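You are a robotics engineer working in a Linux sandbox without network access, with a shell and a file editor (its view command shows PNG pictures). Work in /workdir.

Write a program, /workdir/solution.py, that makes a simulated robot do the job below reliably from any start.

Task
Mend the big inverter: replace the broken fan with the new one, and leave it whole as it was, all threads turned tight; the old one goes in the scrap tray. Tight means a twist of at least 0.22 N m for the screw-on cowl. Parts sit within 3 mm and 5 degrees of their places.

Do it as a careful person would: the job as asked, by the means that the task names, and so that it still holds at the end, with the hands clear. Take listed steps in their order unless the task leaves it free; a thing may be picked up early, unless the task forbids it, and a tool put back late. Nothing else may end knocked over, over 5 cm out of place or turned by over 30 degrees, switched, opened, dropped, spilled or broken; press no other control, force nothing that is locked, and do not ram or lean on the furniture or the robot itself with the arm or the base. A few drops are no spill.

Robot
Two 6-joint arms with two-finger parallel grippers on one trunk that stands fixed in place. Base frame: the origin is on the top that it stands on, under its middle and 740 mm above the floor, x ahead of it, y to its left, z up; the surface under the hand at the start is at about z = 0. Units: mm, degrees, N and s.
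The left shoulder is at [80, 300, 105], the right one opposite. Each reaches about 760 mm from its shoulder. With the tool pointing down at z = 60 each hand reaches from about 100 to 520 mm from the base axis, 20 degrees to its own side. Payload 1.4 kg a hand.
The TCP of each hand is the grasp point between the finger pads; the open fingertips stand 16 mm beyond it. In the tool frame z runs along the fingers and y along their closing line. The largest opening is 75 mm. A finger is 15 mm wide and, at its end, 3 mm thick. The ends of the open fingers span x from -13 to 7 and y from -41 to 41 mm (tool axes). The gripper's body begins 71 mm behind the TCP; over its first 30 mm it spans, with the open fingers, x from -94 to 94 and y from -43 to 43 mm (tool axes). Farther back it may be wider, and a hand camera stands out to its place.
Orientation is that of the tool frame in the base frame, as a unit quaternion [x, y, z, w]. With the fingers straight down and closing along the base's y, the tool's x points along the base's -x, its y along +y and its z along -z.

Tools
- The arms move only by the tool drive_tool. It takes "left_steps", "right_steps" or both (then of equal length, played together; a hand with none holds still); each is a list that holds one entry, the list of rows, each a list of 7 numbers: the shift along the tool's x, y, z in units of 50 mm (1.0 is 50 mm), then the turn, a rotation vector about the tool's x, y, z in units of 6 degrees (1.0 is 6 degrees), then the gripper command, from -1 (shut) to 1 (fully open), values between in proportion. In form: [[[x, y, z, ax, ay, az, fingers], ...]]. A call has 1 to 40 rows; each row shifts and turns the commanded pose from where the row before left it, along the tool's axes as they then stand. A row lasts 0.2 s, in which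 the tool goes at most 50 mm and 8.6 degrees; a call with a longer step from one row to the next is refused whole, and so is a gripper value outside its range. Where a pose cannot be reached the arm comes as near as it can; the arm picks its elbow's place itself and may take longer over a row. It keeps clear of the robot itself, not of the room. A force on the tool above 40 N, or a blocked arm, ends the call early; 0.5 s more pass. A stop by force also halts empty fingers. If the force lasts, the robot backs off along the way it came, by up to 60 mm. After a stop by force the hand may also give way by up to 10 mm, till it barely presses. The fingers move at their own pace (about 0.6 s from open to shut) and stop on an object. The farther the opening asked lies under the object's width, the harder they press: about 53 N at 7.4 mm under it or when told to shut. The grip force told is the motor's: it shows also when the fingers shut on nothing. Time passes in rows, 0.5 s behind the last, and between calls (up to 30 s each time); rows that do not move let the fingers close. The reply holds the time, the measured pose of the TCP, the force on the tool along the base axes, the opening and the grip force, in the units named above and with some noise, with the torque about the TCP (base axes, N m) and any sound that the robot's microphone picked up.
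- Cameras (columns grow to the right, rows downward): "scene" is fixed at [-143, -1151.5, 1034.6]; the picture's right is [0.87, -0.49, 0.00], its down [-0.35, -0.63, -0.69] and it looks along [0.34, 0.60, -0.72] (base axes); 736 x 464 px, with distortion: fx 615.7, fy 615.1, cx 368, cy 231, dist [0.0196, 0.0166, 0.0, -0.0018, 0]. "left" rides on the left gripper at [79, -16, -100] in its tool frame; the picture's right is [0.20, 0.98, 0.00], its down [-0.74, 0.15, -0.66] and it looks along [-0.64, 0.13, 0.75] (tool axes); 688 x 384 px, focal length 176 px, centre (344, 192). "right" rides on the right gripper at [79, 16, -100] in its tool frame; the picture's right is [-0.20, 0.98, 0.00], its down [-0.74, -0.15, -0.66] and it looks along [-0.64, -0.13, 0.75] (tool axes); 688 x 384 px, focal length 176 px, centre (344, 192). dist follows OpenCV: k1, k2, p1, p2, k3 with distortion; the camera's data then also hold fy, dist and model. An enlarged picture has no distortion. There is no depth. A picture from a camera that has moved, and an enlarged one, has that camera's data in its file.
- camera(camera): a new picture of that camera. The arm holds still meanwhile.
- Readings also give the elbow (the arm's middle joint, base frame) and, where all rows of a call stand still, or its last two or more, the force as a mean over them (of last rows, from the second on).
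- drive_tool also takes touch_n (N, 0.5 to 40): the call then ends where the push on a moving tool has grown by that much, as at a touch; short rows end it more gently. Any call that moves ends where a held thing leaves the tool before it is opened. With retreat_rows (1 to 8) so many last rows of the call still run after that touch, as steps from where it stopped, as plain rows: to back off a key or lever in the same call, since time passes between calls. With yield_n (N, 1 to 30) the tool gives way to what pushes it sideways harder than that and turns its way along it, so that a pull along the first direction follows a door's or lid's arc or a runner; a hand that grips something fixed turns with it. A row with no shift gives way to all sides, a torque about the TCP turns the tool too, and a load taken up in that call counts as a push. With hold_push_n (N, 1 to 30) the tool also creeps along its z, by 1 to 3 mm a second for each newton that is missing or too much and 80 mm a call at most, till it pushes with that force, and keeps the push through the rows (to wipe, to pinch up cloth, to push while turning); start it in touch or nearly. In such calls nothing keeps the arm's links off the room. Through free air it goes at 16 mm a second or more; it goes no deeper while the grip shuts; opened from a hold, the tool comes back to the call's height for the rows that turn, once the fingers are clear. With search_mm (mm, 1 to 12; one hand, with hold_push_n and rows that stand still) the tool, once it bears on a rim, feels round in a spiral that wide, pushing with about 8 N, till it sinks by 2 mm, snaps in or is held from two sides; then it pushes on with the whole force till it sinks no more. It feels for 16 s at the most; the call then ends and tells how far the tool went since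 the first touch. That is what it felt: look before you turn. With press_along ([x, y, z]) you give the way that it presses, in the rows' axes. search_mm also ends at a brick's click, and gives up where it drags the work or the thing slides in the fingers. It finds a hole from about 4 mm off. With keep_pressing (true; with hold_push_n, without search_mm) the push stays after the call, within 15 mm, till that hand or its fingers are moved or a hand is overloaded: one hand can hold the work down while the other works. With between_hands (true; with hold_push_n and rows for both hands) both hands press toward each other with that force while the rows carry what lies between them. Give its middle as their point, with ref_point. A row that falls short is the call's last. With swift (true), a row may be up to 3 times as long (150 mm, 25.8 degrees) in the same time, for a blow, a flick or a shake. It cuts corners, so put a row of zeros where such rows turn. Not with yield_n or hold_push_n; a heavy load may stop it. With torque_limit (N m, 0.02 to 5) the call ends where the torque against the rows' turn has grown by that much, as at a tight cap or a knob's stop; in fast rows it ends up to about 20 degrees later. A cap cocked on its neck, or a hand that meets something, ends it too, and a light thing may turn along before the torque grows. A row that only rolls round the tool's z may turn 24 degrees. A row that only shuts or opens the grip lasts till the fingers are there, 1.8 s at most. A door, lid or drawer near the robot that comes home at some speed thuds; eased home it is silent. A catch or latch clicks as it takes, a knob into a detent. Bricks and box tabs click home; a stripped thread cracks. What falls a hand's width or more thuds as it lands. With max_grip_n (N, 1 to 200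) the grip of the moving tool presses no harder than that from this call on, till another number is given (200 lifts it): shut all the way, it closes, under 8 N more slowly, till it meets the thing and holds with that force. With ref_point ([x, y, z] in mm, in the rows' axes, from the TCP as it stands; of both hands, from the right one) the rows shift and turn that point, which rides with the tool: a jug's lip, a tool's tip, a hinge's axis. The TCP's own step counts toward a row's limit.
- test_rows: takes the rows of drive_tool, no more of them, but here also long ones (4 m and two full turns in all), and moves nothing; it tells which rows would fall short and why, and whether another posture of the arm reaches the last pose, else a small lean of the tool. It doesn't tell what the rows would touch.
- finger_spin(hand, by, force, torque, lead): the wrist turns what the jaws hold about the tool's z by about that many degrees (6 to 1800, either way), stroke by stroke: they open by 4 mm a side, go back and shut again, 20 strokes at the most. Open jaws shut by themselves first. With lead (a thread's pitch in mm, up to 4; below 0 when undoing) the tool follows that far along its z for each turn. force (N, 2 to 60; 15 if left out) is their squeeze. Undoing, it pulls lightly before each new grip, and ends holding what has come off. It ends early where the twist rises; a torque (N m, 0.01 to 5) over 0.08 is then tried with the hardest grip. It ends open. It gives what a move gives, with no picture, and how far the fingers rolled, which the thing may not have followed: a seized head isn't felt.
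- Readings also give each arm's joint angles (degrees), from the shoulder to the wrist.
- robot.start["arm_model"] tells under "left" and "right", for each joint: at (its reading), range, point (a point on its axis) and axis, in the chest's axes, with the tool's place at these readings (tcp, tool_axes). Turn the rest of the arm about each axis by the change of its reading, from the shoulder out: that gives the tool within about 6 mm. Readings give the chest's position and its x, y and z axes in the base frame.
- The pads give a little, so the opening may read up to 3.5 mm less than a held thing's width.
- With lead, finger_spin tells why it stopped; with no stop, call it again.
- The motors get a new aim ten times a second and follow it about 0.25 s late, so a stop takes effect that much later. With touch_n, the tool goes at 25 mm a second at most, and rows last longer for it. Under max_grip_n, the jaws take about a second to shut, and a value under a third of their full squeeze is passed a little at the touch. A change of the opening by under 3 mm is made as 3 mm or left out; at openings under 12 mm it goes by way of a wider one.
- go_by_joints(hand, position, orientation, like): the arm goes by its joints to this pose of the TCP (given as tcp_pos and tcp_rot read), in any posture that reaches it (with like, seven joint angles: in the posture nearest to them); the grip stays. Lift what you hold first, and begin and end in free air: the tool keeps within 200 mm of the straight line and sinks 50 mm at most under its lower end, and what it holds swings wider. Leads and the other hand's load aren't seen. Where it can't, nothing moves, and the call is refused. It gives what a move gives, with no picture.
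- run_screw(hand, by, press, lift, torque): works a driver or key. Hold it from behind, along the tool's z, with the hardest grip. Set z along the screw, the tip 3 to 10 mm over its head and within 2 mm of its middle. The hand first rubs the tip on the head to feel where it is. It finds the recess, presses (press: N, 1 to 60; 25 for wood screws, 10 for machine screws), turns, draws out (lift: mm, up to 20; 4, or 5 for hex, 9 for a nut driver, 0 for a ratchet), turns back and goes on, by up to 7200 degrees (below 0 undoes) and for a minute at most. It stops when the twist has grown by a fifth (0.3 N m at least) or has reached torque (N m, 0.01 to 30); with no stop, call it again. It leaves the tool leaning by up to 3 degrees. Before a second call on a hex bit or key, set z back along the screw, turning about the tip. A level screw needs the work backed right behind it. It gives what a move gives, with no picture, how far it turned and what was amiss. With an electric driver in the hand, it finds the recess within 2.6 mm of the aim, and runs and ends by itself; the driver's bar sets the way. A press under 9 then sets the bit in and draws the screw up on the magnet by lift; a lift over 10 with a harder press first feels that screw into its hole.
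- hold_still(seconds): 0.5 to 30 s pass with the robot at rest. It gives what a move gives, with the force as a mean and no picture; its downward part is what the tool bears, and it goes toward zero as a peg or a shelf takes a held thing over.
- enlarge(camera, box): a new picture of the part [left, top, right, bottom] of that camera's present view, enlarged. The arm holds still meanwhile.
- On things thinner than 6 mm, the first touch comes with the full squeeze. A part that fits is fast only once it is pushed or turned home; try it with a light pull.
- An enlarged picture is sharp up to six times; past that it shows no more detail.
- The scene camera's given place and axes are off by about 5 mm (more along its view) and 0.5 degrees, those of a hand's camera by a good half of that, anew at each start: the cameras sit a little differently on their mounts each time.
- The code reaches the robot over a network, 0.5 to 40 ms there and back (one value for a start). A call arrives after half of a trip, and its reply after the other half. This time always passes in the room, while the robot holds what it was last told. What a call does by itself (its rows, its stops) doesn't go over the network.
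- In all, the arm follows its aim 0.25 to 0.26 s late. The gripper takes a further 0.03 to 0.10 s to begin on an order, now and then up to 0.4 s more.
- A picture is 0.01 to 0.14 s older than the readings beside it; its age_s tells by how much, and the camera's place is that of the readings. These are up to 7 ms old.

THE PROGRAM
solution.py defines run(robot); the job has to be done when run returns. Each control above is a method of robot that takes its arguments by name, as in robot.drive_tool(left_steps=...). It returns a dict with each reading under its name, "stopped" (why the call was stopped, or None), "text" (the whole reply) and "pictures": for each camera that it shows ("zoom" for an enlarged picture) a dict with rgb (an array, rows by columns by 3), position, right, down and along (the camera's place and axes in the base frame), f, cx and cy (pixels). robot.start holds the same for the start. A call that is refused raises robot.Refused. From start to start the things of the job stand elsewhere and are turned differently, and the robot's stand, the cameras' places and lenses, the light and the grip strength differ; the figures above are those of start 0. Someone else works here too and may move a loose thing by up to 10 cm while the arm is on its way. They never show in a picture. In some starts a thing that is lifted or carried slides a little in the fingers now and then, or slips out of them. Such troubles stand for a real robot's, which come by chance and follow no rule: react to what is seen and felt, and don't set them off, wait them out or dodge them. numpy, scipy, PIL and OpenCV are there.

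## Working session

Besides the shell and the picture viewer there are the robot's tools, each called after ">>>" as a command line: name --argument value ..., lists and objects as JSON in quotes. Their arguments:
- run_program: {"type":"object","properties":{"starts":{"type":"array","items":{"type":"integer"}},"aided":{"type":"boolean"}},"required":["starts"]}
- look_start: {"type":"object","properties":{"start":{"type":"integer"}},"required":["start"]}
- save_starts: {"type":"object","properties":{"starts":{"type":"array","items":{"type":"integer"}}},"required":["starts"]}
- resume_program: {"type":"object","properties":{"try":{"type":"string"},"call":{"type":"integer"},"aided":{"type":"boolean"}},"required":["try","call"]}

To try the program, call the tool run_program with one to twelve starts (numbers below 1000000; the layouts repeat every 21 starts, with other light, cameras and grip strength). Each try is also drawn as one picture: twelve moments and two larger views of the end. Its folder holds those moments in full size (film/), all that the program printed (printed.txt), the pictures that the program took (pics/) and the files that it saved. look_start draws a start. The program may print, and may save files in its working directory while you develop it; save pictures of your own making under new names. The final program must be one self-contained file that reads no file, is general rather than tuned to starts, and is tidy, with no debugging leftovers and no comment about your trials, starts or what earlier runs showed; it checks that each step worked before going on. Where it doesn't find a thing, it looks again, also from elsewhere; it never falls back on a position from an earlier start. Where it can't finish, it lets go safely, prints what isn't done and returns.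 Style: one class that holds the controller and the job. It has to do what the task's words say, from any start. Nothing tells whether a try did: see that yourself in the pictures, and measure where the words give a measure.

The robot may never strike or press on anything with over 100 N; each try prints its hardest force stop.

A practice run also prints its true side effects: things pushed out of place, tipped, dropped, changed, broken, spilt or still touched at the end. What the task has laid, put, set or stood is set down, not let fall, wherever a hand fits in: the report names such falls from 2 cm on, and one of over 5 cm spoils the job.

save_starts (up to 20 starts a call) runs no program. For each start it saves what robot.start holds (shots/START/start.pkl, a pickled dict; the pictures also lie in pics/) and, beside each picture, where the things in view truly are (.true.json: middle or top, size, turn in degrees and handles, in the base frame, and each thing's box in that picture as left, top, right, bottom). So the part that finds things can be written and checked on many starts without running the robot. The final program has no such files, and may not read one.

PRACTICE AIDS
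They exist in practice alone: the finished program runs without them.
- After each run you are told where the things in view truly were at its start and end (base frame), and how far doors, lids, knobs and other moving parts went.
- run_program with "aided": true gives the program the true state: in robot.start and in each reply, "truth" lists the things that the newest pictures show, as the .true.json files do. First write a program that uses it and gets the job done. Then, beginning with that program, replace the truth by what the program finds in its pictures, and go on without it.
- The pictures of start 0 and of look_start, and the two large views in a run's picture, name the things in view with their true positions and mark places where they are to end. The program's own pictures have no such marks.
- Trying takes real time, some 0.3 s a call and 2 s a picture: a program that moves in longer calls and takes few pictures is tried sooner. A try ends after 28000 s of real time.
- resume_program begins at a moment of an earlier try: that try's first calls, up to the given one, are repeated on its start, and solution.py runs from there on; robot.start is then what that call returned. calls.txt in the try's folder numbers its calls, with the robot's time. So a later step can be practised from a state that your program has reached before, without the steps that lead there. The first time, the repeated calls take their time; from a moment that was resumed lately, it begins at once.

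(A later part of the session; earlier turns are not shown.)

```bash
cd /workdir; sed -n 760,1043p src/part3.py; cat src/tail.py src/inject.py
```

```text
        """Set the load down on the bench: at the planned stop, else upright anywhere, else on its side."""
        name = arm.load
        spots = [(stop, -99)] * (stop is not None) + self.free_spots(name)
        spots += self.halfway_spots(name) if name in self.fallen else []
        index = self.carry(arm, spots, LOOSE_HEIGHT + 8)
        if index is None:
            raise RuntimeError(f"no room to set the {name} down")
        self.put(arm, spots[index][0])

    def holder(self, name):
        return next((arm for arm in self.arms if arm.load == name), None)

    def take(self, name, goals):
        """Get a thing into a hand that can bring it to its goals, by way of the bench if need be."""
        for _ in range(6):
            stop = None if self.holder(name) else self.fetch(name, goals)
            if stop is None:
                return self.holder(name)
            self.set_down(self.holder(name), stop)
        raise RuntimeError(f"the {name} could not be brought within reach")

    def set_aside(self, name):
        """See to it that a thing stands upright on the bench."""
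        for _ in range(6):
            if not self.holder(name) and name not in self.fallen and self.poses[name][2, 3] < 10:
                return
            stop = None if self.holder(name) else self.fetch(name, lambda: self.free_spots(name))
            self.set_down(self.holder(name), stop)
        raise RuntimeError(f"the {name} could not be set aside")

    def at_neck(self, name):
        """A thing's pose in the inverter's frame, if it sits over the neck."""
        if name not in self.poses or "inverter" not in self.poses or self.holder(name) or name in self.fallen:
            return None
        pose = np.linalg.inv(self.poses["inverter"]) @ self.poses[name]
        return pose if length(pose[:2, 3]) < 15 and pose[2, 3] > 40 else None

    def seats(self, name, yaws):
        return [(self.poses["inverter"] @ upright(0, 0, MODELS[name].rest, yaw), cost) for yaw, cost in yaws]

    def insert(self, name, yaws):
        """Bring a thing over the neck, line it up by sight and lower it to where it comes to rest."""
        model = MODELS[name]
        arm = self.take(name, lambda: self.seats(name, yaws))
        yaw = yaws[self.deliver(arm, self.seats(name, yaws), model.seat + model.rise - model.rest + 2)]

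        def target():
            return self.seats(name, [yaw])[0][0] @ np.linalg.inv(arm.held)

        for attempt in range(7):
            self.check_inverter(arm)
            aside = upright(0, 0, 0, 72 * attempt)[:3, 0] * (1.1 if attempt > 1 else 0)
            above = model.entry - model.rest
            self.settle(arm, shift(*aside[:2], above + 18) @ target(), 1.5, 3)
            if self.lower(arm, shift(*aside) @ target(), 5) < 3.5:
                return arm
            self.glide(arm, shift(0, 0, above + 18) @ target(), 4)
            self.check_load(arm)
        self.set_down(arm)
        raise RuntimeError(f"the {name} did not go in")

    # The cowl's thread

    def grip_cowl(self, way):
        """Grip the cowl's bar, by its sides or its ends, at the start of a stroke; way 1 undoes, -1 tightens."""
        arm, model = self.main, MODELS["cowl"]
        known = self.poses["cowl"]
        swing = way * (heading(known) - self.bearing(arm, known))
        yaw = way * ((swing + 55) % 90 - 55 - swing)
        grip = handle_grip(model, 90 * round(yaw / 90), STROKE_TILT)
        target = shift(0, 0, 2) @ known @ grip.pose
        self.set_fingers(arm, 75)
        if length(gap(self.tool(arm), target)[:3]) < 15:
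            self.glide(arm, shift(0, 0, target[2, 3] + 1 - self.tool(arm)[2, 3]) @ self.tool(arm), 3)
            self.drive(arm, np.linspace(backward(arm.build, arm.command)[0], self.joints_for(arm, target)[0], 14)[1:])
            self.settle(arm, target, 2.5, 2)
        else:
            self.travel(arm, shift(0, 0, 30) @ target)
        if not self.look(arm, "cowl") or length(gap(known, self.poses["cowl"])[3:]) > 20:
            self.rise(arm, 40)
            self.search("cowl", (88,))
            raise RuntimeError("the cowl was not where it had been")
        target = self.poses["cowl"] @ grip.pose
        if self.tool(arm)[2, 3] > target[2, 3] + 10:
            self.lower(arm, target, touch=9, step=6)
        self.settle(arm, target, 1.2, 3)
        self.clasp(arm, "cowl", grip)

    def twist(self, angle, step=6.0, **options):
        """Turn the gripped cowl along its thread; gives the reply."""
        arm = self.main
        before, start = self.tool(arm) @ arm.held, self.true_tool(arm, backward(arm.build, arm.command) - arm.lag, arm.errors)[0]
        axis = frame(self.poses["cowl"][:3, 3])
        angles = np.linspace(0, angle, int(abs(angle) / step) + 2)[1:]
        tools = np.array([axis @ upright(0, 0, PITCH * a / 360, a) @ np.linalg.inv(axis) @ start for a in angles])
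        reply = self.drive(arm, self.joints_for(arm, tools), **options)
        done = wrapped(heading(self.tool(arm) @ arm.held) - heading(before))
        self.turned += done
        self.poses["cowl"] = axis @ upright(0, 0, PITCH * done / 360, heading(self.tool(arm) @ arm.held))
        return reply

    def stroke_left(self, way):
        """The angle from the hand's present turn to the end of a stroke."""
        return wrapped(self.bearing(self.main, self.poses["cowl"]) + way * 46 - heading(self.tool(self.main) @ FLIP))

    def unscrew(self):
        """Undo the cowl by quarter turns until a light pull lifts it."""
        arm = self.main
        for _ in range(20):
            self.grip_cowl(1)
            self.twist(self.stroke_left(1))
            if self.turned > FREE_TURN:
                tool = self.tool(arm)
                if not self.glide(arm, shift(0, 0, 14) @ tool, 2, touch_n=9)["stopped"] and self.tool(arm)[2, 3] > tool[2, 3] + 7:
                    arm.load = "cowl"
                    self.rise(arm, 28)
                    self.check_load(arm)
                    return
                self.settle(arm, tool, 1.5, 1)
            self.set_fingers(arm, 75)
        raise RuntimeError("the cowl did not come off")

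    def screw_on(self):
        """Do the cowl up by quarter turns, pressing lightly, till the twist rises, and then tighten it."""
        arm, idle = self.main, []
        for _ in range(18):
            if arm.fingers > -1:
                self.grip_cowl(-1)
            down = (self.tool(arm)[:3, :3].T @ -Z).tolist()
            if not idle:
                self.press(arm, 6)
            reply = self.twist(self.stroke_left(-1), 5, torque_limit=0.3, hold_push_n=5, press_along=down)
            idle.append(arm.torque)
            self.press(arm, 1, 4)
            if (reply["stopped"] or idle[-1] > np.median(idle) + 0.25) and self.tighten(min(np.median(idle), 0.3)):
                self.set_fingers(arm, 75)
                self.rise(arm, 30)
                return True
            self.set_fingers(arm, 75)
        return False

    def tighten(self, idle):
        """Turn on in small steps till the twist is well over that of free turning; False if the cowl goes along."""
        for _ in range(12):
            self.twist(-2, rests=3)
            if self.main.torque > idle + TWIST:
                return True
        return False

    # The job

    def survey(self):
        for arm in self.arms:
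            if arm.reading[2, 3] < 200:
                self.rise(arm, 215 - arm.reading[2, 3], 15)
        for arm in self.arms:
            self.park(arm)
        self.search("cowl", (MODELS["cowl"].seat,))
        cowl = self.poses["cowl"] = upright(*self.poses["cowl"][:2, 3], MODELS["cowl"].seat, heading(self.poses["cowl"]))
        arm = self.main = min(self.arms, key=lambda arm: self.distance(arm, cowl))
        self.calibrate(arm, "cowl")
        self.find_inverter(upright(*self.poses["cowl"][:2, 3], 0, 0), 2, None)
        for name in ("tray", "new fan"):
            self.search(name)

    def remove_cowl(self):
        if self.at_neck("cowl") is not None:
            self.unscrew()
        self.set_aside("cowl")

    def remove_filter(self):
        if self.filter_yaw is None:
            self.filter_yaw = heading(self.inspect("filter"))
        self.set_aside("filter")

    def inspect(self, name):
        """Look at the inverter and at a thing that should sit in it; gives that thing's pose in the inverter."""
        arm, model = self.main, MODELS[name]
        seat = self.poses["inverter"] @ shift(0, 0, model.seat)
        self.poses.setdefault(name, seat)
        self.use(arm)
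        for swing in (0, 40, -40):
            self.travel(arm, upright(*seat[:2, 3], max(model.seat + model.height + 38, 150), self.bearing(arm, seat) + swing)
                        @ turn(-12 * Y) @ FLIP)
            if name != "cowl":
                self.check_inverter(arm)
            if self.look(arm, name):
                return np.linalg.inv(self.poses["inverter"]) @ self.poses[name]
        raise RuntimeError(f"the {name} was not seen in the inverter")

    def tray_places(self):
        return [(self.poses["tray"] @ upright(x, y, 4, yaw), np.hypot(x, y) + 0.2 * abs(wrapped(yaw, 90)))
                for x, y, yaw in grid((-7, 0, 7), (-7, 0, 7), range(0, 360, 15))]

    def scrap_old_fan(self):
        if "old fan" not in self.poses:
            self.inspect("old fan")
        if self.holder("old fan") or not self.in_tray():
            arm = self.take("old fan", self.tray_places)
            for _ in range(3):
                known, index = self.poses["tray"], self.deliver(arm, self.tray_places(), 45)
                if not self.look(arm, "tray", 20):
                    self.search("tray")
                elif length(gap(known, self.poses["tray"])[:3]) < 15:
                    self.put(arm, self.tray_places()[index][0])
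                    break
        if self.holder("old fan") or not self.in_tray():
            raise RuntimeError("the old fan is not in the tray")

    def in_tray(self):
        middle = middle_of(MODELS["old fan"], np.linalg.inv(self.poses["tray"]) @ self.poses["old fan"])
        return (abs(middle) < (50, 40, 38)).all()

    def seated(self, name):
        pose = self.inspect(name)
        return length(pose[:2, 3]) < 5 and abs(pose[2, 3] - MODELS[name].seat) < 3 and lean(pose) < 3

    def fit_new_fan(self):
        self.snapped = False
        arm = self.insert("new fan", [(0, 0), (180, 0)])
        for force in (12, 18, 24, 30):
            if not self.snapped:
                self.glide(arm, shift(0, 0, -14) @ self.tool(arm), 1.5, touch_n=force)
        if not self.snapped:
            self.rise(arm, 50)
            raise RuntimeError("the new fan did not snap in")
        self.let_go(arm, 40)

    def fit_filter(self):
        arm = self.insert("filter", [(self.filter_yaw + yaw, 30 * (yaw != 0)) for yaw in range(0, 360, 60)])
        self.let_go(arm, 30)
        if not self.seated("filter"):
            raise RuntimeError("the filter does not sit in its place")

    def fit_cowl(self):
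        if self.at_neck("cowl") is None:
            arm = self.insert("cowl", [(yaw, 0) for yaw in range(0, 360, 15)])
            self.poses["cowl"], arm.load = self.tool(arm) @ arm.held, None
            self.fallen.discard("cowl")
        if not (self.screw_on() and self.seated("cowl")):
            self.turned = FREE_TURN
            self.unscrew()
            raise RuntimeError("the cowl did not run down its thread")

    def attempt(self, step, tries=6):
        for left in range(tries)[::-1]:
            try:
                return step()
            except RuntimeError as setback:
                print(f"Setback: {setback}.")
                for arm in self.arms:
                    if arm.load is None and arm.fingers == -1:
                        self.set_fingers(arm, arm.opening + 16)
                    if arm.blocked:
                        self.rise(arm, 30, 5)
                if not left:
                    raise

    def withdraw(self):
        """Set down whatever is held and take the hands clear."""
        for arm in self.arms:
            try:
                if arm.load:
                    self.attempt(lambda: arm.load and self.set_down(arm), 3)
                self.park(arm)
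            except RuntimeError as setback:
                print(f"The {arm.name} hand stays where it is: {setback}.")

    def run(self):
        steps = [("find the parts", self.survey), ("take the cowl off", self.remove_cowl),
                 ("take the filter out", self.remove_filter), ("scrap the old fan", self.scrap_old_fan),
                 ("fit the new fan", self.fit_new_fan), ("put the filter back", self.fit_filter),
                 ("screw the cowl on tight", self.fit_cowl)]
        try:
            while steps:
                self.attempt(steps[0][1])
                print(f"Done: {steps.pop(0)[0]}.")
        except RuntimeError:
            print("Not done: " + ", ".join(title for title, _ in steps) + ".")
        self.withdraw()


def run(robot):
    Mender(robot).run()


# ---- development logging (not part of the final program)
import pickle, builtins, time, traceback
np.set_printoptions(precision=1, suppress=True, linewidth=200)
_LOG = open('log.txt', 'w', buffering=1); _S = Record(n=0, depth=0, v=0, truth={}, me=None, t0=time.time(), fits=[])
def _log(*a): builtins.print(f'[{_S.n}]' + ' ' * _S.depth, *a, file=_LOG)
def print(*a):
    _log('PRINT', *a)
    if not a[0].startswith('Done'): builtins.print(*a); _log('  TRUTH', [(n, t['centre'][:2], t['foot_top_z'][0], t['yaw'], t['tilt']) for n, t in _S.truth.items() if 'foot_top_z' in t and n != 'leaflet'])
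def _fmt(x):
    if isinstance(x, np.ndarray) and x.shape == (4, 4):
        f = x if x[2, 2] > 0 else x @ FLIP
        return f'<{x[0,3]:.1f} {x[1,3]:.1f} {x[2,3]:.1f} y{heading(f):.1f} l{lean(f):.1f}>'
    if isinstance(x, Record): return getattr(x, 'name', None) or (f'grip(w{x.width} c{x.cost:.0f} phi{180 - lean(x.pose):.0f})' if hasattr(x, 'width') else 'R')
    if isinstance(x, np.ndarray) and x.shape == (3,): return str(x)
    if isinstance(x, float): return f'{x:.2f}'
    if isinstance(x, (tuple, list)) and len(x) < 7: return '(' + ' '.join(map(_fmt, x)) + ')'
    if isinstance(x, (str, int, bool, np.bool_)) or x is None: return str(x)
    return '.'
def _trace(name):
    f = getattr(Mender, name)
    def g(self, *a, **k):
        _S.me = self; _log(name, *map(_fmt, a)); _S.depth += 1
        try: r = f(self, *a, **k)
        finally: _S.depth -= 1
        if r is not None: _log(' =', _fmt(r))
        return r
    setattr(Mender, name, g)
for _n in 'travel approach lower look check_place study search calibrate check_load plan clasp fetch put set_down insert grip_cowl twist tighten inspect find_inverter find_fallen'.split(): _trace(_n)
_call = Mender.call
def _c(self, control, **k):
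    r = _call(self, control, **k); _S.n += 1
    for t in r.get('truth', []): _S.truth[t['name']] = t
    if control == 'test_rows' and 'fall short' in r['text']: _log('   test', r['text'][:260].replace('\n', ' '))
    if control == 'drive_tool':
        arm = self.arms[0 if 'left_steps' in k else 1]; h = arm.name
        extra = [l for l in r['text'].split('\n') if not l.startswith(('left', 'right', 'chest', 'time', 'truth', 'stopped in')) or 'short' in l or 'reach' in l]
        _log(f"   d{len(k[h + '_steps'][0])}", _fmt(self.tool(arm)), 'e', gap(arm.command, arm.reading), 'F', r[h + '_force'], 'Tz', arm.torque, 'o', arm.opening, 'STOP ' + r['stopped'][11:17] + r['stopped'][30:70] if r['stopped'] else '', extra or '')
    return r
Mender.call = _c
_fit = fit
def fit(view, pose, edges, spread, bodies=(), reach=3.0):
    r = _fit(view, pose, edges, spread, bodies, reach); _S.fits.append(r); return r
_rec = recognise
def recognise(view, model, guesses, offsets, spread, bodies=(), *k):
    name = next(n for n, m in MODELS.items() if m.edges is model.edges); _S.v += 1; _S.fits = []
    r = _rec(view, model, guesses, offsets, spread, bodies, *k); p, share, count = max(_S.fits[1::2], key=lambda f: f[1] * f[2] / (f[2] + 6))
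    if r is not None and spread is not IN_HAND: p = along_bar(view, p, model, bodies)
    T = _S.me.tool(_S.me.holder(name)) if spread is IN_HAND else np.eye(4)
    tn = {'cowl': 'screw-on cowl', 'filter': 'dust filter', 'old fan': 'broken fan', 'tray': 'scrap tray', 'inverter': 'big inverter'}.get(name, name); t = _S.truth.get(tn)
    _log(f'   v{_S.v}', name, 'OK' if r is not None else 'FAIL', _fmt(T @ p), f'{share:.2f} {count}', ('slid', gap(_S.me.holder(name).held, p)) if spread is IN_HAND else '', 'truth', t and (t['centre'][:2], t['foot_top_z'][0], t['yaw'], t['tilt']))
    v = Record(**{**vars(view), 'rgb': cv2.imencode('.jpg', view.rgb.astype(np.uint8), [cv2.IMWRITE_JPEG_QUALITY, 97])[1]})
    pickle.dump((name, v, guesses, offsets, spread, bodies, r, p, t and {**t, 'T': T}), open(f'v{_S.v}.pkl', 'wb'))
    return r
_tum = recognise_tumbled
def recognise_tumbled(view, model, guess, bodies):
    name = next(n for n, m in MODELS.items() if m is model); _S.v += 1; r = _tum(view, model, guess, bodies); _S.fits = []
    tn = {'cowl': 'screw-on cowl', 'filter': 'dust filter', 'old fan': 'broken fan'}.get(name, name); t = _S.truth.get(tn)
    _log(f'   t{_S.v}', name, 'FAIL' if r is None else f'OK {r[:3, 3] + r[:3, 2] * model.height / 2} lean {lean(r):.0f} axis {r[:3, 2]}', 'truth', t and (t['centre'], t['tilt']))
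    v = Record(**{**vars(view), 'rgb': cv2.imencode('.jpg', view.rgb.astype(np.uint8), [cv2.IMWRITE_JPEG_QUALITY, 97])[1]})
    pickle.dump((name, v, guess, None, None, bodies, r, guess if r is None else r, t), open(f'v{_S.v}.pkl', 'wb'))
    return r
_solve = Mender.solve_errors
def _s(self, arm, name, sights, tips):
    r = _solve(self, arm, name, sights, tips); _log('   errors', arm.errors, 'tips', tips, 'rms', np.sqrt((r ** 2).mean(0)).round(2).tolist(), _fmt(self.poses[name])); return r
Mender.solve_errors = _s
_attempt = Mender.attempt
def _a(self, step, tries=6):
    pickle.dump({k: v for k, v in vars(self).items() if k != 'robot'}, open(f'state{_S.n}.pkl', 'wb')); _log('STEP', step.__name__, f'real {time.time() - _S.t0:.0f}s')
    return _attempt(self, step, 4)
Mender.attempt = _a


# ---- development: drop parts on purpose to exercise the recovery
_carry = Mender.carry
def _k(m, arm, goals, height):
    name = arm.load
    if not hasattr(_S, 'rng'):
        _S.rng = np.random.default_rng(int(abs(np.sum(m.robot.start['pictures']['scene']['position'])) * 100))
        _S.todo = {n: _S.rng.choice(['edge', 'tilted'], p=[0.6, 0.4]) for n in _S.rng.choice(['cowl', 'filter', 'old fan', 'new fan'], 3, replace=False)}
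    kind, rng = _S.todo.pop(name, None), _S.rng
    for _ in range(30 * (kind is not None)):
        if kind == 'edge':
            off = upright(0, 0, 0, rng.uniform(0, 360)) @ shift(rng.uniform(10, 95), 0, 0); now = m.tool(arm)
            p = m.poses['inverter'][:3, 3] + off[:3, 3] + Z * (rng.uniform(108, 120) + 16 * (name == 'cowl')); tool = frame(p, (now @ arm.held)[:3, :3]) @ np.linalg.inv(arm.held)
            tool = upright(*p[:2], 0, wrapped(m.bearing(arm, tool) - heading(tool @ FLIP) + rng.uniform(-40, 40))) @ shift(*-p[:2], 0) @ tool
            if not m.reaches(arm, tool): continue
        else:
            spots = sorted(m.free_spots(name), key=lambda s: s[1]); s = spots[rng.integers(len(spots) // 3)][0]
            if not 260 < m.distance(arm, s) < 420: continue
            over = upright(*s[:2, 3], 130, m.bearing(arm, s))
            tool = over @ turn(-rng.uniform(75, 112) * Y) @ turn(rng.uniform(-60, 60) * Z) @ FLIP
            if m.leeway(arm, m.joints_for(arm, tool))[0] < 3 or m.clearance(placed(tool, HAND), m.things(name) + m.furniture(arm)) < 15 or placed(tool, HAND)[:, 2].min() < 15 or not m.reaches(arm, tool): continue
        _log('INJECT', name, kind); builtins.print('inject', name, kind); arm.load = None; m.set_fingers(arm, 75); m.stay(arm, 5); arm.load = name
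        m.find_fallen(arm)
    return _carry(m, arm, goals, height)
Mender.carry = _k
```

```bash
cd /workdir; cat src/part1.py | sed -n 1,260p
```

```text
"""Mend the big inverter: cowl off, filter out, change the fan, filter in, cowl on tight.

Lengths are in mm and angles in degrees. A pose is a 4 x 4 matrix. The frame of a thing lies in
the middle of its underside, x along its grip bar; that of the inverter lies under its neck.
"""
from types import SimpleNamespace as Record

import cv2
import numpy as np
from numpy.lib.stride_tricks import sliding_window_view
from scipy.ndimage import gaussian_filter1d, maximum_filter
from scipy.optimize import least_squares
from scipy.spatial import ConvexHull
from scipy.spatial.distance import cdist
from scipy.spatial.transform import Rotation

X, Y, Z = np.eye(3)
ZERO = np.zeros(3)


def frame(position=(0, 0, 0), axes=np.eye(3)):
    pose = np.eye(4)
    pose[:3, :3], pose[:3, 3] = axes, position
    return pose


def shift(x, y, z):
    return frame((x, y, z))


def turn(vector):
    return frame(axes=Rotation.from_rotvec(vector, degrees=True).as_matrix())


def upright(x, y, z, yaw):
    return shift(x, y, z) @ turn(yaw * Z)


def nudged(pose, step):
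    """The pose shifted by step[:3] and turned about its own origin by step[3:]."""
    return frame(pose[:3, 3] + step[:3], turn(step[3:])[:3, :3] @ pose[:3, :3])


def gap(start, end):
    """The step that nudges one pose to another."""
    spin = Rotation.from_matrix(end[:3, :3] @ start[:3, :3].T).as_rotvec(degrees=True)
    return np.r_[end[:3, 3] - start[:3, 3], spin]


def placed(pose, points):
    """Points of a frame, or of each in a stack of frames, in the frame that the pose is given in."""
    return points @ np.swapaxes(pose[..., :3, :3], -1, -2) + pose[..., None, :3, 3]


def heading(pose):
    return np.degrees(np.arctan2(pose[1, 0], pose[0, 0]))


def lean(pose):
    return np.degrees(np.arccos(np.clip(pose[2, 2], -1, 1)))


def wrapped(angle, period=360):
    return (angle + period / 2) % period - period / 2


def length(vectors):
    return np.linalg.norm(vectors, axis=-1)


def grid(*ranges):
    return np.stack(np.meshgrid(*ranges, indexing="ij"), -1).reshape(-1, len(ranges)).astype(float)


def around(half, step):
    return step * np.arange(-round(half / step), round(half / step) + 1)


def solid(corners):
    """A convex body, as its corners and the planes of its faces."""
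    corners = np.array(corners, float)
    return Record(corners=corners, planes=np.unique(ConvexHull(corners).equations.round(5), axis=0))


def block(xs, ys, zs):
    return solid(grid(xs, ys, zs))


def drum(radii, zs, angles=range(0, 360, 20), middle=(0, 0)):
    radius, angle, z = grid(radii, np.radians(angles), zs).T
    return solid(np.c_[middle[0] + radius * np.cos(angle), middle[1] + radius * np.sin(angle), z])


def wall(inner, outer, zs):
    return [drum((inner, outer), zs, (angle, angle + 15, angle + 30)) for angle in range(0, 360, 30)]


def edge(start, end, lighter, faces=(Z, Z), count=1):
    """Samples of an edge: point, direction, way to its lighter side, two normals that must face the camera."""
    start, end = np.array(start, float), np.array(end, float)
    return np.array([[start + (end - start) * (i + 0.5) / count, (end - start) / length(end - start), lighter, *faces]
                     for i in range(count)])


def tinted(tint, *edges):
    """Edges with a sixth row: the weights of red, green and blue by which one side is lighter (0: either)."""
    edges = np.vstack(edges)
    return np.concatenate([edges, np.tile(tint, (len(edges), 1, 1))], axis=1)


def spun(count, *edges):
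    """Edges repeated evenly round z."""
    return np.vstack([np.vstack(edges) @ turn(360 * i / count * Z)[:3, :3].T for i in range(count)])


def circle(radius, z, lighter, face=Z, count=48):
    return spun(count, edge((radius, -1, z), (radius, 1, z), lighter, (face, face)))


def outline(half_x, half_y, z, outward, facing=0, step=4, corner=2):
    """A rectangle, lighter outside (outward 1) or inside (-1), of walls that face the camera (1) or not (-1)."""
    return spun(2, *[edge(out * side - along * (half - corner) + z * Z, out * side + along * (half - corner) + z * Z,
                          outward * out, (facing * out if facing else Z, Z), round(2 * (half - corner) / step))
                     for out, side, along, half in ((X, half_x, Y, half_y), (Y, half_y, X, half_x))])


def silhouette(half, height, outward):
    """The outline of a square box against what lies behind it."""
    uprights = [edge((half, side * half, 2), (half, side * half, height - 2), outward * side * Y, (X, -side * Y), 7)
                for side in (1, -1)]
    return np.vstack([outline(half, half, height, outward, -1), outline(half, half, 0, outward, 1), spun(4, *uprights)])


def stripes(count, inner, outer, half_width, z, samples):
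    return spun(count, *[edge((inner, side * half_width, z), (outer, side * half_width, z), -side * Y, count=samples)
                         for side in (1, -1)])


def box_lines(half_x, half_y, low, high, step=1):
    """The twelve edges of a box, each as its own set of samples."""
    lines = [((x, -half_y, z), (x, half_y, z)) for x in (-half_x, half_x) for z in (low, high)]
    lines += [((-half_x, y, z), (half_x, y, z)) for y in (-half_y, half_y) for z in (low, high)]
    lines += [((x, y, low), (x, y, high)) for x in (-half_x, half_x) for y in (-half_y, half_y)]
    return [edge(start, end, (1, 1, 1), (ZERO, ZERO), round(length(np.subtract(end, start))))[2:-2:step]
            for start, end in lines]


def cup_form(radius, top, yaws, marks, *edges):
    """A cup with its mouth down, as it looks from any side; the marks tell how it is turned."""
    flanks = [edge((radius, 0, 2), (radius, 0, top - 2), X, (turn(-side * Z)[:3, 0], -turn(side * Z)[:3, 0]), top // 5)
              for side in (3.2, -3.2)]
    rings = [circle(radius, 0, X, ZERO, 64), circle(radius - 4, 0, X, -Z, 64), circle(radius - 4, top - 4, X, -Z),
             circle(radius - 0.6, top - 0.6, X, ZERO, 64)]
    return Record(edges=tinted(ZERO, spun(72, *flanks), *rings, *edges), marks=tinted(ZERO, *marks), yaws=yaws,
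                  turns=range(0, 360, 6), sides=range(0, 360, 30), half=radius, hollow=True,
                  solids=[drum([radius], (top - 4, top)), *wall(radius - 3, radius, (0, top))])


PALE, BLUE, BROWN = (0, 0.5, 0.5), (0, 0, 1), (1.3, 0, -0.9)
RED, YELLOW, NEUTRAL = (1, -0.5, -0.5), (0.2, 0.8, -1), (-1, 0, 1)


def fan_model(hue, *edges):
    hole, bar = circle(27.9, 25, X), (17.7, 5.7, 25, 40.7)
    solids = [block((-30, 30), (-30, 30), (0, 25)), block((-18, 18), (-6, 6), (25, 41))]
    form = Record(edges=tinted(ZERO, *box_lines(30, 30, 0, 25, 4), hole, circle(27.9, 0, X, -Z)), solids=solids[:1],
                  marks=tinted(ZERO, *box_lines(*bar, 3), spun(2, edge((-26, 2.5, 0), (26, 2.5, 0), Y, (-Z, -Z), 14))),
                  yaws=np.arange(0, 90, 15), turns=range(0, 360, 90), sides=range(0, 360, 90), half=30, hollow=False)
    return Record(
        top=25, height=41, radius=34, span=42, period=180, likeness=90, hue=hue, bar=box_lines(*bar),
        edges=np.vstack([tinted(PALE, hole[abs(hole[:, 0, 1]) > 8]), *edges]), solids=solids, form=form,
        entry=86, seat=55, rest=57, hold=35.5, widths=(12, 36), grips=range(0, 360, 90), rise=50)


def inverter_model():
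    body = [block((-178, -31), (-78, 78), (0, 85)), block((31, 88), (-78, 78), (0, 85)),
            block((-31, 31), (31, 78), (0, 85)), block((-31, 31), (-78, -31), (0, 85))]
    lid = outline(125, 75.6, 85, -1, 0, 10)
    lid[:, 0, 0] -= 45
    edges = tinted(RED, lid, outline(35, 35, 85, 1), circle(50.3, 98, X, -X, 96), circle(50.3, 85, X, X, 96))
    return Record(top=85, radius=70, span=62, period=360, likeness=360, hue=None, bar=[], edges=edges,
                  solids=body + wall(46.7, 50.3, (85, 98)))


MODELS = {
    "inverter": inverter_model(),
    "cowl": Record(
        top=44, height=64, radius=55, span=55, period=180, likeness=18, hue=NEUTRAL, bar=box_lines(23.7, 6.7, 44, 63.7),
        edges=tinted(PALE, stripes(20, 31.5, 48.5, 2.25, 44, 3), circle(30, 44, X, Z, 20), circle(50, 44, -X, Z, 20)),
        solids=[drum([55], (0, 44)), block((-24, 24), (-7, 7), (44, 64))],
        form=cup_form(55, 44, (0, 6, 12), box_lines(23.7, 6.7, 44, 63.7, 2), stripes(20, 31.5, 48.5, 2.25, 44, 3)),
        entry=98, seat=86, rest=92, hold=55.5, widths=(14, 48), grips=range(0, 360, 90), rise=42),
    "filter": Record(
        top=19, height=34, radius=45, span=45, period=60, likeness=60, hue=NEUTRAL, bar=[],
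        edges=tinted(PALE, stripes(6, 11, 39, 1.6, 19.8, 6), circle(40.9, 19, X), circle(45.1, 19, -X, -X)),
        solids=[drum([45], (0, 19)), drum([9], (19, 34))],
        form=cup_form(45, 19, (0, 15, 30, 45), [circle(9, 34, X, ZERO, 16)], stripes(6, 11, 39, 1.6, 19.8, 5), circle(41, 19, X)),
        entry=98, seat=85, rest=85, hold=30, widths=(17, 17), grips=range(0, 360, 30), rise=36),
    "old fan": fan_model(NEUTRAL, tinted(BLUE, silhouette(30, 25, -1))),
    "new fan": fan_model((-1.5, 0, 1), tinted(BROWN, silhouette(30, 25, 1)), tinted(PALE, outline(30, 30, 24.6, -1, 1))),
    "tray": Record(
        top=30, radius=60, span=90, period=180, likeness=180, hue=(0, 1, -1), bar=[],
        edges=tinted(YELLOW, outline(70, 60, 30, -1, -1, 6, 10), outline(68, 58, 1, -1, 1, 6, 10)),
        solids=[block((-68, 68), (-58, 58), (1, 4))] + [block((s * 66, s * 68), (-58, 58), (1, 30)) for s in (1, -1)]
        + [block((-68, 68), (s * 56, s * 58), (1, 30)) for s in (1, -1)]),
}


def middle_of(model, pose):
    return pose[:3, 3] + model.top / 2 * pose[:3, 2]


def finger_points(opening, sides=(1, -1)):
    depth, back, out, side = grid(np.linspace(0, 1, 5), (0, 0.5, 1), (0, 1), sides).T
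    return np.c_[5 - back * (12.5 + 63.5 * depth), side * (opening / 2 + out * (3.5 + 20.5 * depth)), 17 - 75 * depth]


def finger_solids(opening):
    return [solid(finger_points(opening, [side])) for side in (1, -1)]


def finger_shape(opening, camera_side):
    """The outlines of the far and the near fingertip, as the hand's camera sees them."""
    outlines = {-1: [(-25.1, 0.6, -5.1), (-7.2, 0.8, 16.6), (4.6, 1.05, 16.8), (4.7, 2.75, 16.8), (3.9, 6, 4.3),
                     (2.95, 9.05, -7.4)],
                1: [(-24.8, 0.75, -4.9), (-5.75, 0.65, 17.6), (4.1, 1.5, 16.45), (4.15, 3.2, 16.45), (3.8, 5.85, 4.25),
                    (2.75, 8.55, -7.5)]}
    edges = []
    for nearness, corners in outlines.items():
        side = nearness * camera_side
        corners = (np.array(corners) + (0, opening / 2, 0)) * (1, side, 1)
        lighter = (-side * Y, -side * Y, Z, side * Y, side * Y)
        for start, end, way, count in zip(corners, corners[1:], lighter, (10, 4, 2, 6, 6)):
            edges.append(edge(start + 0.1 * (end - start), end - 0.1 * (end - start), way, (-Z, -Z), count))
    return Record(edges=tinted((1, 0, 0), *edges), solids=[])


def camera_pose(picture):
    axes = Rotation.from_matrix(np.array([picture["right"], picture["down"], picture["along"]]).T).as_matrix()
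    return frame(picture["position"], axes)


def view_of(picture, pose):
    return Record(rgb=np.asarray(picture["rgb"], np.float32), pose=pose, dist=picture.get("dist"),
                  focal=np.array([picture["f"], picture.get("fy", picture["f"])]),
                  centre=np.array([picture["cx"], picture["cy"]]))


def project(view, points):
    local = (points - view.pose[:3, 3]) @ view.pose[:3, :3]
    flat = local[..., :2] / np.maximum(local[..., 2:], 1)
    if view.dist is not None:
        square = np.minimum((flat ** 2).sum(-1, keepdims=True), 4)
        flat = flat * (1 + square * (view.dist[0] + square * view.dist[1]))
    return flat * view.focal + view.centre


def pixels_per_mm(view, point):
    return view.focal[0] / max((point - view.pose[:3, 3]) @ view.pose[:3, 2], 30)
```

```bash
cd /workdir; cat src/part1.py | sed -n 260,490p; cat src/part2.py; cat dev/brief.sh dev/sum.sh; ls runs | tail -8
```

```text
def sample(image, pixels, outside=0.0):
    """The image at rows and columns of pixel places."""
    pixels = np.clip(pixels, -9, 9999).astype(np.float32)
    return np.concatenate([cv2.remap(image, part, None, cv2.INTER_LINEAR, borderValue=(outside,) * 4)
                           for part in np.array_split(pixels, len(pixels) // 30000 + 1)])


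def hidden(eye, points, bodies):
    """Which points lie behind one of the bodies, a list of (pose, solid, slack)."""
    covered = np.zeros(len(points), bool)
    for pose, body, slack in bodies:
        normals = body.planes[:, :3] @ pose[:3, :3].T
        height = (points - pose[:3, 3]) @ normals.T + body.planes[:, 3] - slack
        rate = (eye - points) @ normals.T + 1e-9
        enters = np.where(rate < 0, -height / rate, 0).max(1)
        leaves = np.where(rate > 0, -height / rate, 1).min(1)
        covered |= np.maximum(enters, 0) < np.minimum(leaves, 1)
    return covered


def visible(view, pose, shape, bodies=()):
    """The samples of a shape's edges that neither it nor other bodies hide."""
    rays = np.linalg.solve(pose, view.pose[:, 3])[:3] - shape.edges[:, 0]
    faces = shape.edges[:, 3:5]
    edges = shape.edges[((rays[:, None] * faces).sum(2) >= 0.01 * length(rays)[:, None] * length(faces)).all(1)]
    points, bodies = placed(pose, edges[:, 0]), [(pose, part, -0.8) for part in shape.solids] + list(bodies)
    pixels = project(view, points)
    inside = ((pixels > 4) & (pixels < np.array(view.rgb.shape[1::-1]) - 5)).all(1)
    return edges[inside & ~hidden(view.pose[:3, 3], points, bodies)]


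def edge_pixels(view, pose, edges):
    """Where the samples fall in the picture, and the unit steps across to their lighter sides."""
    pixels, ahead, aside = (project(view, placed(pose, edges[:, 0] + 0.1 * way)) for way in (0, edges[:, 1], edges[:, 2]))
    across = (ahead - pixels)[:, ::-1] * (-1, 1)
    across *= (np.sign((across * (aside - pixels)).sum(1)) / (length(across) + 1e-12))[:, None]
    return pixels, across


def slope_fields(view, blur):
    """The slopes of each colour along the picture's rows and columns, as shares of the brightness."""
    smooth = cv2.GaussianBlur(view.rgb, (0, 0), blur)
    return [np.gradient(smooth, axis=axis) * np.float32(blur) / (smooth.mean(2, keepdims=True) + 15) for axis in (1, 0)]


def match(view, fields, pose, shape, offsets, bodies=()):
    """How well (up to 1) the edges lie on the picture's slopes, for the pose shifted by each of the offsets."""
    edges = visible(view, pose, shape, bodies)
    if len(edges) < 6:
        return np.zeros(len(offsets))
    across = edge_pixels(view, pose, edges)[1]
    pixels = project(view, placed(pose, edges[:, 0]) + offsets[:, None])
    right, down = (np.einsum("ijk,jk->ij", sample(field, pixels), edges[:, 5]) for field in fields)
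    return ((right * across[:, 0] + down * across[:, 1]) / (np.hypot(right, down) + 0.06)).sum(1) / (len(edges) + 6)


def find_edges(view, pose, edges, reach):
    """For each sample the nearby point of the picture where it gets lighter fastest, and how clearly."""
    pixels, across = edge_pixels(view, pose, edges)
    steps = around(reach + 3, 0.5)
    lines = pixels[:, None] + steps[:, None] * across[:, None]
    colours = np.mean([sample(view.rgb, lines + side * across[:, None, ::-1] * (-1, 1)) for side in around(2, 1)], 0)
    slopes = 2 * gaussian_filter1d(colours, 1.8, axis=1, order=1)
    slopes = (slopes * edges[:, None, 5]).sum(2) if edges[:, 5].any() else length(slopes) / 1.7
    favoured = slopes * np.exp(-0.35 * (steps / reach) ** 2)
    best, row = favoured[:, 6:-6].argmax(1) + 6, np.arange(len(edges))
    before, peak, after = (slopes[row, best + i] for i in (-1, 0, 1))
    offset = steps[best] + 0.25 * np.clip((before - after) / np.minimum(before - 2 * peak + after, -1e-6), -2, 2)
    clarity = peak / (colours[row, best].mean(1) + 15) * (peak + 0.2 >= np.maximum(before, after))
    return pixels + offset[:, None] * across, across, np.clip((clarity - 0.008) / 0.04, 0, 1)


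def fit(view, pose, shape, spread, bodies=(), reach=3.0):
    """Fit a shape to a picture, from a pose that is known to within spread (six values).

    Gives the pose, the share of the visible samples that lie on an edge, and their number.
    """
    prior, firmness = pose, np.diag(np.array(spread, float) ** -2)
    scale = pixels_per_mm(view, placed(pose, shape.edges[:, 0]).mean(0))
    for span in np.maximum([reach * scale, 0.7 * reach * scale, 0.4 * reach * scale, 3, 2], 2):
        shown = visible(view, pose, shape, bodies)
        if len(shown) < 12:
            return prior, 0.0, 0
        found, across, clarity = find_edges(view, pose, shown, span)
        for narrowing in (2, 3, 4.5, 6):
            points = placed(pose, shown[:, 0])
            pixels = project(view, points)
            misses = ((found - pixels) * across).sum(1)
            rates = np.stack([((project(view, points + 0.01 * way) - pixels) * across).sum(1) for way in (X, Y, Z)], 1)
            rates = 100 * np.c_[rates, np.radians(np.cross(points - pose[:3, 3], rates))]
            noise = max(0.8, span / narrowing)
            weighted = rates.T * clarity / (1 + (misses / noise) ** 2) ** 2 / noise ** 2
            pose = nudged(pose, np.linalg.solve(weighted @ rates + firmness,
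                                                weighted @ misses + firmness @ gap(pose, prior)))
    good = (abs(misses) < max(1.2, 0.4 * scale)) & (clarity > 0.1)
    return pose, good.mean(), int(good.sum())


def blobs(view, model, z, xs, ys, step=4.0):
    """Places, best first, where a patch of the thing's hue and size stands out on all sides."""
    xs, ys = (np.arange(low - 120, high + 120, step) for low, high in (xs, ys))
    points = grid(xs, ys, [z + model.top]).reshape(len(xs), len(ys), 3)
    hues = cv2.GaussianBlur(np.log(view.rgb + 8) @ np.float32(model.hue), (0, 0), 1)
    plan = sample(hues, project(view, points), np.nan)
    plan[np.isnan(plan)] = np.median(hues)
    x, y = np.meshgrid(*[around(1.6 * model.radius + 16, step)] * 2, indexing="ij")
    radius, sector = np.hypot(x, y), np.arctan2(y, x) // (np.pi / 4) % 8
    ring = (radius > 1.6 * model.radius) & (radius < 1.6 * model.radius + 16)
    inner, *outer = (cv2.filter2D(plan, -1, (mask / mask.sum()).astype(np.float32))
                     for mask in [radius < 0.9 * model.radius] + [ring & (sector == i) for i in range(8)])
    contrast = inner - np.sort(outer, axis=0)[2:7].mean(0)
    border = round(120 / step)
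    peaks = (contrast == maximum_filter(contrast, round(model.radius / step))) & (contrast > 0.04)
    peaks[:border] = peaks[-border:] = peaks[:, :border] = peaks[:, -border:] = False
    order = np.argsort(-contrast[peaks])
    return points[peaks][order] - model.top * Z, contrast[peaks][order]


def bar_evidence(view, pose, model, bodies):
    """How clearly the picture shows lines, lighter or darker, where the grip bar has its edges."""
    total, step = 0.0, pixels_per_mm(view, pose[:3, 3] + model.top * Z) / 4
    for line in model.bar:
        shown = visible(view, pose, Record(edges=line, solids=model.solids), bodies)
        if len(shown) > 3:
            pixels, across = edge_pixels(view, pose, shown)
            grey = sample(view.rgb, pixels[:, None] + around(8, 1)[:, None] * step * across[:, None]).mean(2)
            slopes = gaussian_filter1d(np.log(grey + 10), 1.5, axis=1, order=1)[:, 4:-4]
            agreement = abs((slopes / (abs(slopes) + 0.005)).mean(0)).max()
            total += length(pixels[-1] - pixels[0]) * (agreement - 0.4)
    return total


def recognise(view, model, guesses, offsets, spread, bodies=(), enough=0.6):
    """The thing's pose, fitted from the likeliest of the shifted guesses, or None where it isn't there."""
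    fields = slope_fields(view, max(1.3 * pixels_per_mm(view, guesses[0][:3, 3] + model.top * Z), 1))
    scores = np.array([match(view, fields, guess, model, offsets, bodies) for guess in guesses])
    turns, fits = np.array([gap(guesses[0], guess)[3:] for guess in guesses]), []
    for _ in range(4):
        guess, offset = np.unravel_index(scores.argmax(), scores.shape)
        pose = shift(*offsets[offset]) @ guesses[guess]
        for reach in (3, 2):
            pose, share, count = fit(view, pose, model, spread, bodies, reach)
        fits.append((share * count / (count + 6), share >= enough and count >= 22, pose))
        if share > 0.85 and count > 40:
            break
        scores[np.ix_(length(turns - turns[guess]) < 9, length(offsets - offsets[offset]) < 5)] = -1
    _, found, pose = max(fits, key=lambda entry: entry[0])
    return pose if found else None


def along_bar(view, pose, model, bodies):
    """Of the turns in which a thing's body looks alike, that which its grip bar shows."""
    turns = [pose @ turn(angle * Z) for angle in range(0, model.period, model.likeness)]
    return max(turns, key=lambda turned: bar_evidence(view, turned, model, bodies))


def grain(view, blur):
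    """The direction of the picture's sharp edges, whichever side is lighter, as cosine and sine of twice their angle."""
    blur = max(blur, 1)
    right, down = (fine - broad / 3 for fine, broad in zip(slope_fields(view, blur), slope_fields(view, 3 * blur)))
    strength = (right ** 2 + down ** 2).mean(2, keepdims=True) + 0.012 ** 2
    return np.dstack([(right ** 2 - down ** 2).mean(2), 2 * (right * down).mean(2)]) / strength


def edge_grain(view, pose, edges):
    """Where the samples fall in the picture, the grain they should find there, and weights that undo their crowding."""
    pixels, across = edge_pixels(view, pose, edges)
    apart = cdist(pixels, pixels) / pixels_per_mm(view, pose[:3, 3])
    return pixels, np.c_[across[:, 0] ** 2 - across[:, 1] ** 2, 2 * across.prod(1)], 1 / np.maximum(1 - apart / 5, 0).sum(1)


def likely_attitudes(view, model, middle):
    """Out of all attitudes of a thing near a point, the distinct poses that suit the picture best."""
    scale, reach, trials = pixels_per_mm(view, middle), 11, []
    cell, ray = 3 * scale, (middle - view.pose[:3, 3]) / length(middle - view.pose[:3, 3])
    field = cv2.GaussianBlur(grain(view, 0.8 * scale), (0, 0), 2.2 * scale)
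    field = cv2.resize(field, None, fx=1 / cell, fy=1 / cell, interpolation=cv2.INTER_AREA)
    windows = sliding_window_view(np.pad(field, [(reach, reach + 1)] * 2 + [(0, 0)]), [2 * reach + 1] * 2, (0, 1))
    for index, yaw in grid(range(300), model.form.yaws):
        attitude = (upright(*middle, 137.508 * index) @ turn(np.degrees(np.arccos(1 - (index + 0.5) / 150)) * Y)
                    @ upright(0, 0, -model.top / 2, yaw))
        edges = visible(view, attitude, model.form)
        for depth in (-16, 0, 16, 32):
            pose = frame(depth * ray) @ attitude
            pixels, ways, weights = edge_grain(view, pose, edges)
            columns, rows = np.clip((pixels + 0.5) / cell, 0, field.shape[1::-1]).astype(int).T
            scores = np.tensordot(ways * weights[:, None], windows[rows, columns], 2) / np.sqrt(weights.sum() + 10)
            offset = np.subtract(np.unravel_index(scores.argmax(), scores.shape), reach)[::-1] * cell
            trials.append((scores.max(), frame(view.pose[:3, :2] @ offset / pixels_per_mm(view, pose[:3, 3])) @ pose))
    poses = []
    for _, pose in sorted(trials, key=lambda trial: -trial[0])[:500]:
        if all(length(pose[:3, 3] - other[:3, 3]) > 15 or pose[:3, 2] @ other[:3, 2] < 0.95 for other in poses):
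            poses.append(pose)
    return poses[:12]


def recognise_tumbled(view, model, guess, bodies):
    """The pose of a thing that lies in any attitude near a guess, or None; of its like turns, that nearest the guess."""
    middle = middle_of(model, guess)
    field = grain(view, 0.35 * pixels_per_mm(view, middle))
    marked = Record(edges=np.vstack([model.form.edges, model.form.marks]), solids=model.form.solids + model.solids[1:])

    def support(pose, shape):
        edges = visible(view, pose, shape, bodies)
        if len(edges) == 0:
            return 0.0, 0.0
        pixels, ways, weights = edge_grain(view, pose, edges)
        agreement = weights @ (sample(field, pixels[None])[0] * ways).sum(1)
        return agreement - 0.3 * weights.sum(), agreement / (weights.sum() + 20)

    def ranked(poses, shape):
        for reach in (4, 2.5, 1.5):
            poses = [fit(view, pose, shape, [10] * 6, bodies, reach)[0] for pose in poses]
        return sorted(poses, key=lambda pose: support(pose, shape), reverse=True)

    def by_marks(pose):
        turns = [pose @ flip @ turn(angle * Z) for flip in (np.eye(4), shift(0, 0, model.top) @ turn(180 * Y))
                 for angle in model.form.turns]
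        return max(turns, key=lambda turned: support(turned, marked)[0] - 0.03 * length(gap(guess, turned)[3:]))

    best = ranked(map(by_marks, ranked([guess, *likely_attitudes(view, model, middle)], model.form)[:5]), marked)[0]
    for steps in np.random.default_rng(0).normal(0, 4, (4, 10, 6)):
        best = ranked([best, *(nudged(best, step) for step in steps)], marked)[0]
    best = by_marks(best)
    return best if support(best, marked)[1] > 0.48 else None


FLIP = turn(180 * Y)


def arm_lengths(model, chest):
    """The arm's base and link vectors, read off its model at the posture with the tool straight down."""
    joints, pose, points = (0, 1, 3, 4, 5, 6), np.eye(4), []
    for joint, angle in zip(joints, (0, 0, 90, 90, 90, 0)):
        point, axis = np.array(model["point"][joint]), np.array(model["axis"][joint])
        points.append(placed(pose, point[None])[0])
        pose = pose @ frame(point) @ turn(axis / length(axis) * (angle - model["at"][joint])) @ frame(-point)
    tcp = placed(pose, np.array([model["tcp"]]))[0]
    base, wrist = points[0] * (1, 1, 0), np.r_[points[5][:2], points[4][2]]
    links = np.diff([base, *points[1:4], wrist], axis=0) * (1, 0, 1)
    limits = np.array(model["range"], float)[list(joints)]
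    limits[0], limits[2, 0] = np.array([-1, 1]) * abs(limits[0]).min(), 26
    return Record(base=base + chest, links=links, offset=(tcp - wrist) * (-1, 0, -1), limits=limits)


def forward(build, joints):
    """The tool's poses for rows of joint angles."""
    q = np.atleast_2d(joints)
    pitches = np.cumsum(np.c_[np.zeros(len(q)), q[:, 1:4] - (0, 90, 90)], axis=1)
    wrist = sum(Rotation.from_euler("ZY", np.c_[q[:, 0], pitch], degrees=True).apply(link)
                for pitch, link in zip(pitches.T, build.links))
    axes = (Rotation.from_euler("ZY", np.c_[q[:, 0], pitches[:, 3]], degrees=True)
            * Rotation.from_euler("XZ", np.c_[90 - q[:, 4], -q[:, 5]], degrees=True)).as_matrix() @ FLIP[:3, :3]
    poses = np.tile(np.eye(4), (len(q), 1, 1))
    poses[:, :3, :3], poses[:, :3, 3] = axes, build.base + wrist + axes @ build.offset
    return poses


def backward(build, poses):
    """Rows of joint angles for the tool's poses; an arm that is too short is left stretched."""
    poses = np.reshape(poses, (-1, 4, 4))
    wrist = poses[:, :3, 3] - poses[:, :3, :3] @ build.offset - build.base
    swing = np.degrees(np.arctan2(wrist[:, 1], wrist[:, 0]))
    local = Rotation.from_rotvec(np.outer(-swing, Z), degrees=True).as_matrix() @ poses[:, :3, :3] @ FLIP[:3, :3]
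    pitch = np.arctan2(local[:, 0, 2], local[:, 2, 2])
    side = np.degrees(np.arcsin(np.clip(local[:, 1, 2], -1, 1)))
    roll = np.degrees(np.arctan2(local[:, 1, 0], local[:, 1, 1]))
    shoulder, upper, fore, hand = build.links @ (1, 0, -1j)
    span = length(wrist[:, :2]) - 1j * wrist[:, 2] - shoulder - hand * np.exp(1j * pitch)
    bend = np.arccos(np.clip((abs(span) ** 2 - abs(upper) ** 2 - abs(fore) ** 2) / (2 * abs(upper * fore)), -1, 1))
    elbow = bend - np.angle(fore / upper)
    lift = np.angle(span / (upper + fore * np.exp(1j * elbow)))
    lift, elbow, pitch = np.degrees([lift, elbow, pitch])
    return np.c_[swing, lift, elbow + 90, pitch - lift - elbow + 90, 90 + side, -roll]
#!/bin/sh
# brief.sh run from to [all]
f=$(ls -d /workdir/runs/$1)/log.txt
awk -F'[][]' -v a=$2 -v b=$3 '$2>=a && $2<=b' $f | if [ -z "$4" ]; then grep -v -e '^\[[0-9]*\] *d[0-9].*o [0-9.]* *$' -e '^\[[0-9]*\] *= \(True\|False\|\.\)$'; else cat; fi | sed 's/  */ /g; s/\.0\b//g; s/, / /g' | cut -c1-190
#!/bin/sh
# one line per start of a run: setbacks with call numbers
for d in /workdir/runs/$1_start*; do echo "$(basename $d): $(grep -E 'PRINT (Setback|Not|The)' $d/log.txt | sed -E 's/ +PRINT (Setback: )?(the )?/ /' | tr '\n' ' ' | cut -c1-400)"; done
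025_start44
025_start45
025_start46
025_start47
026_start48
026_start49
026_start50
026_start51
```

```bash
cd /workdir; dev/sum.sh 026; grep -n -E 'INJECT|STEP|PRINT' runs/026_start48/log.txt | cut -c1-150
```

```text
026_start48: [200] filter slipped out of the hand. [275] old fan slipped out of the hand. [352] new fan slipped out of the hand. [462] something is in the way of the new fan. [479] something is in the way of the new fan. [498] something is in the way of the new fan. [498] Not done: fit the new fan, put the filter back, screw the cowl on tight. [516] something is in the way of the new fan. [535] something is in
026_start49: [199] filter slipped out of the hand. [275] old fan slipped out of the hand. [475] something is in the way of the old fan. [489] something is in the way of the old fan. [505] something is in the way of the old fan. [505] Not done: scrap the old fan, fit the new fan, put the filter back, screw the cowl on tight. 
026_start50: [139] cowl slipped out of the hand. [230] filter slipped out of the hand. [558] filter could not be set aside. [799] filter slipped out of the hand. 
026_start51: [200] filter slipped out of the hand. [274] old fan slipped out of the hand. [353] new fan slipped out of the hand. 
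1:[0] STEP survey real 0s
87:[53] PRINT Done: find the parts.
88:[53] STEP remove_cowl real 70s
266:[164] PRINT Done: take the cowl off.
267:[164] STEP remove_filter real 274s
310:[188]  INJECT filter edge
330:[200] PRINT Setback: the filter slipped out of the hand.
390:[240] PRINT Done: take the filter out.
391:[240] STEP scrap_old_fan real 404s
433:[264] INJECT old fan edge
452:[275] PRINT Setback: the old fan slipped out of the hand.
508:[310] PRINT Done: scrap the old fan.
509:[310] STEP fit_new_fan real 506s
543:[332]  INJECT new fan tilted
576:[352] PRINT Setback: the new fan slipped out of the hand.
744:[462] PRINT Setback: something is in the way of the new fan.
770:[479] PRINT Setback: something is in the way of the new fan.
800:[498] PRINT Setback: something is in the way of the new fan.
802:[498] PRINT Not done: fit the new fan, put the filter back, screw the cowl on tight.
804:[498] STEP <lambda> real 814s
829:[516] PRINT Setback: something is in the way of the new fan.
858:[535] PRINT Setback: something is in the way of the new fan.
883:[552] PRINT Setback: something is in the way of the new fan.
909:[570] PRINT Setback: something is in the way of the new fan.
911:[570] PRINT The right hand stays where it is: something is in the way of the new fan.
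```

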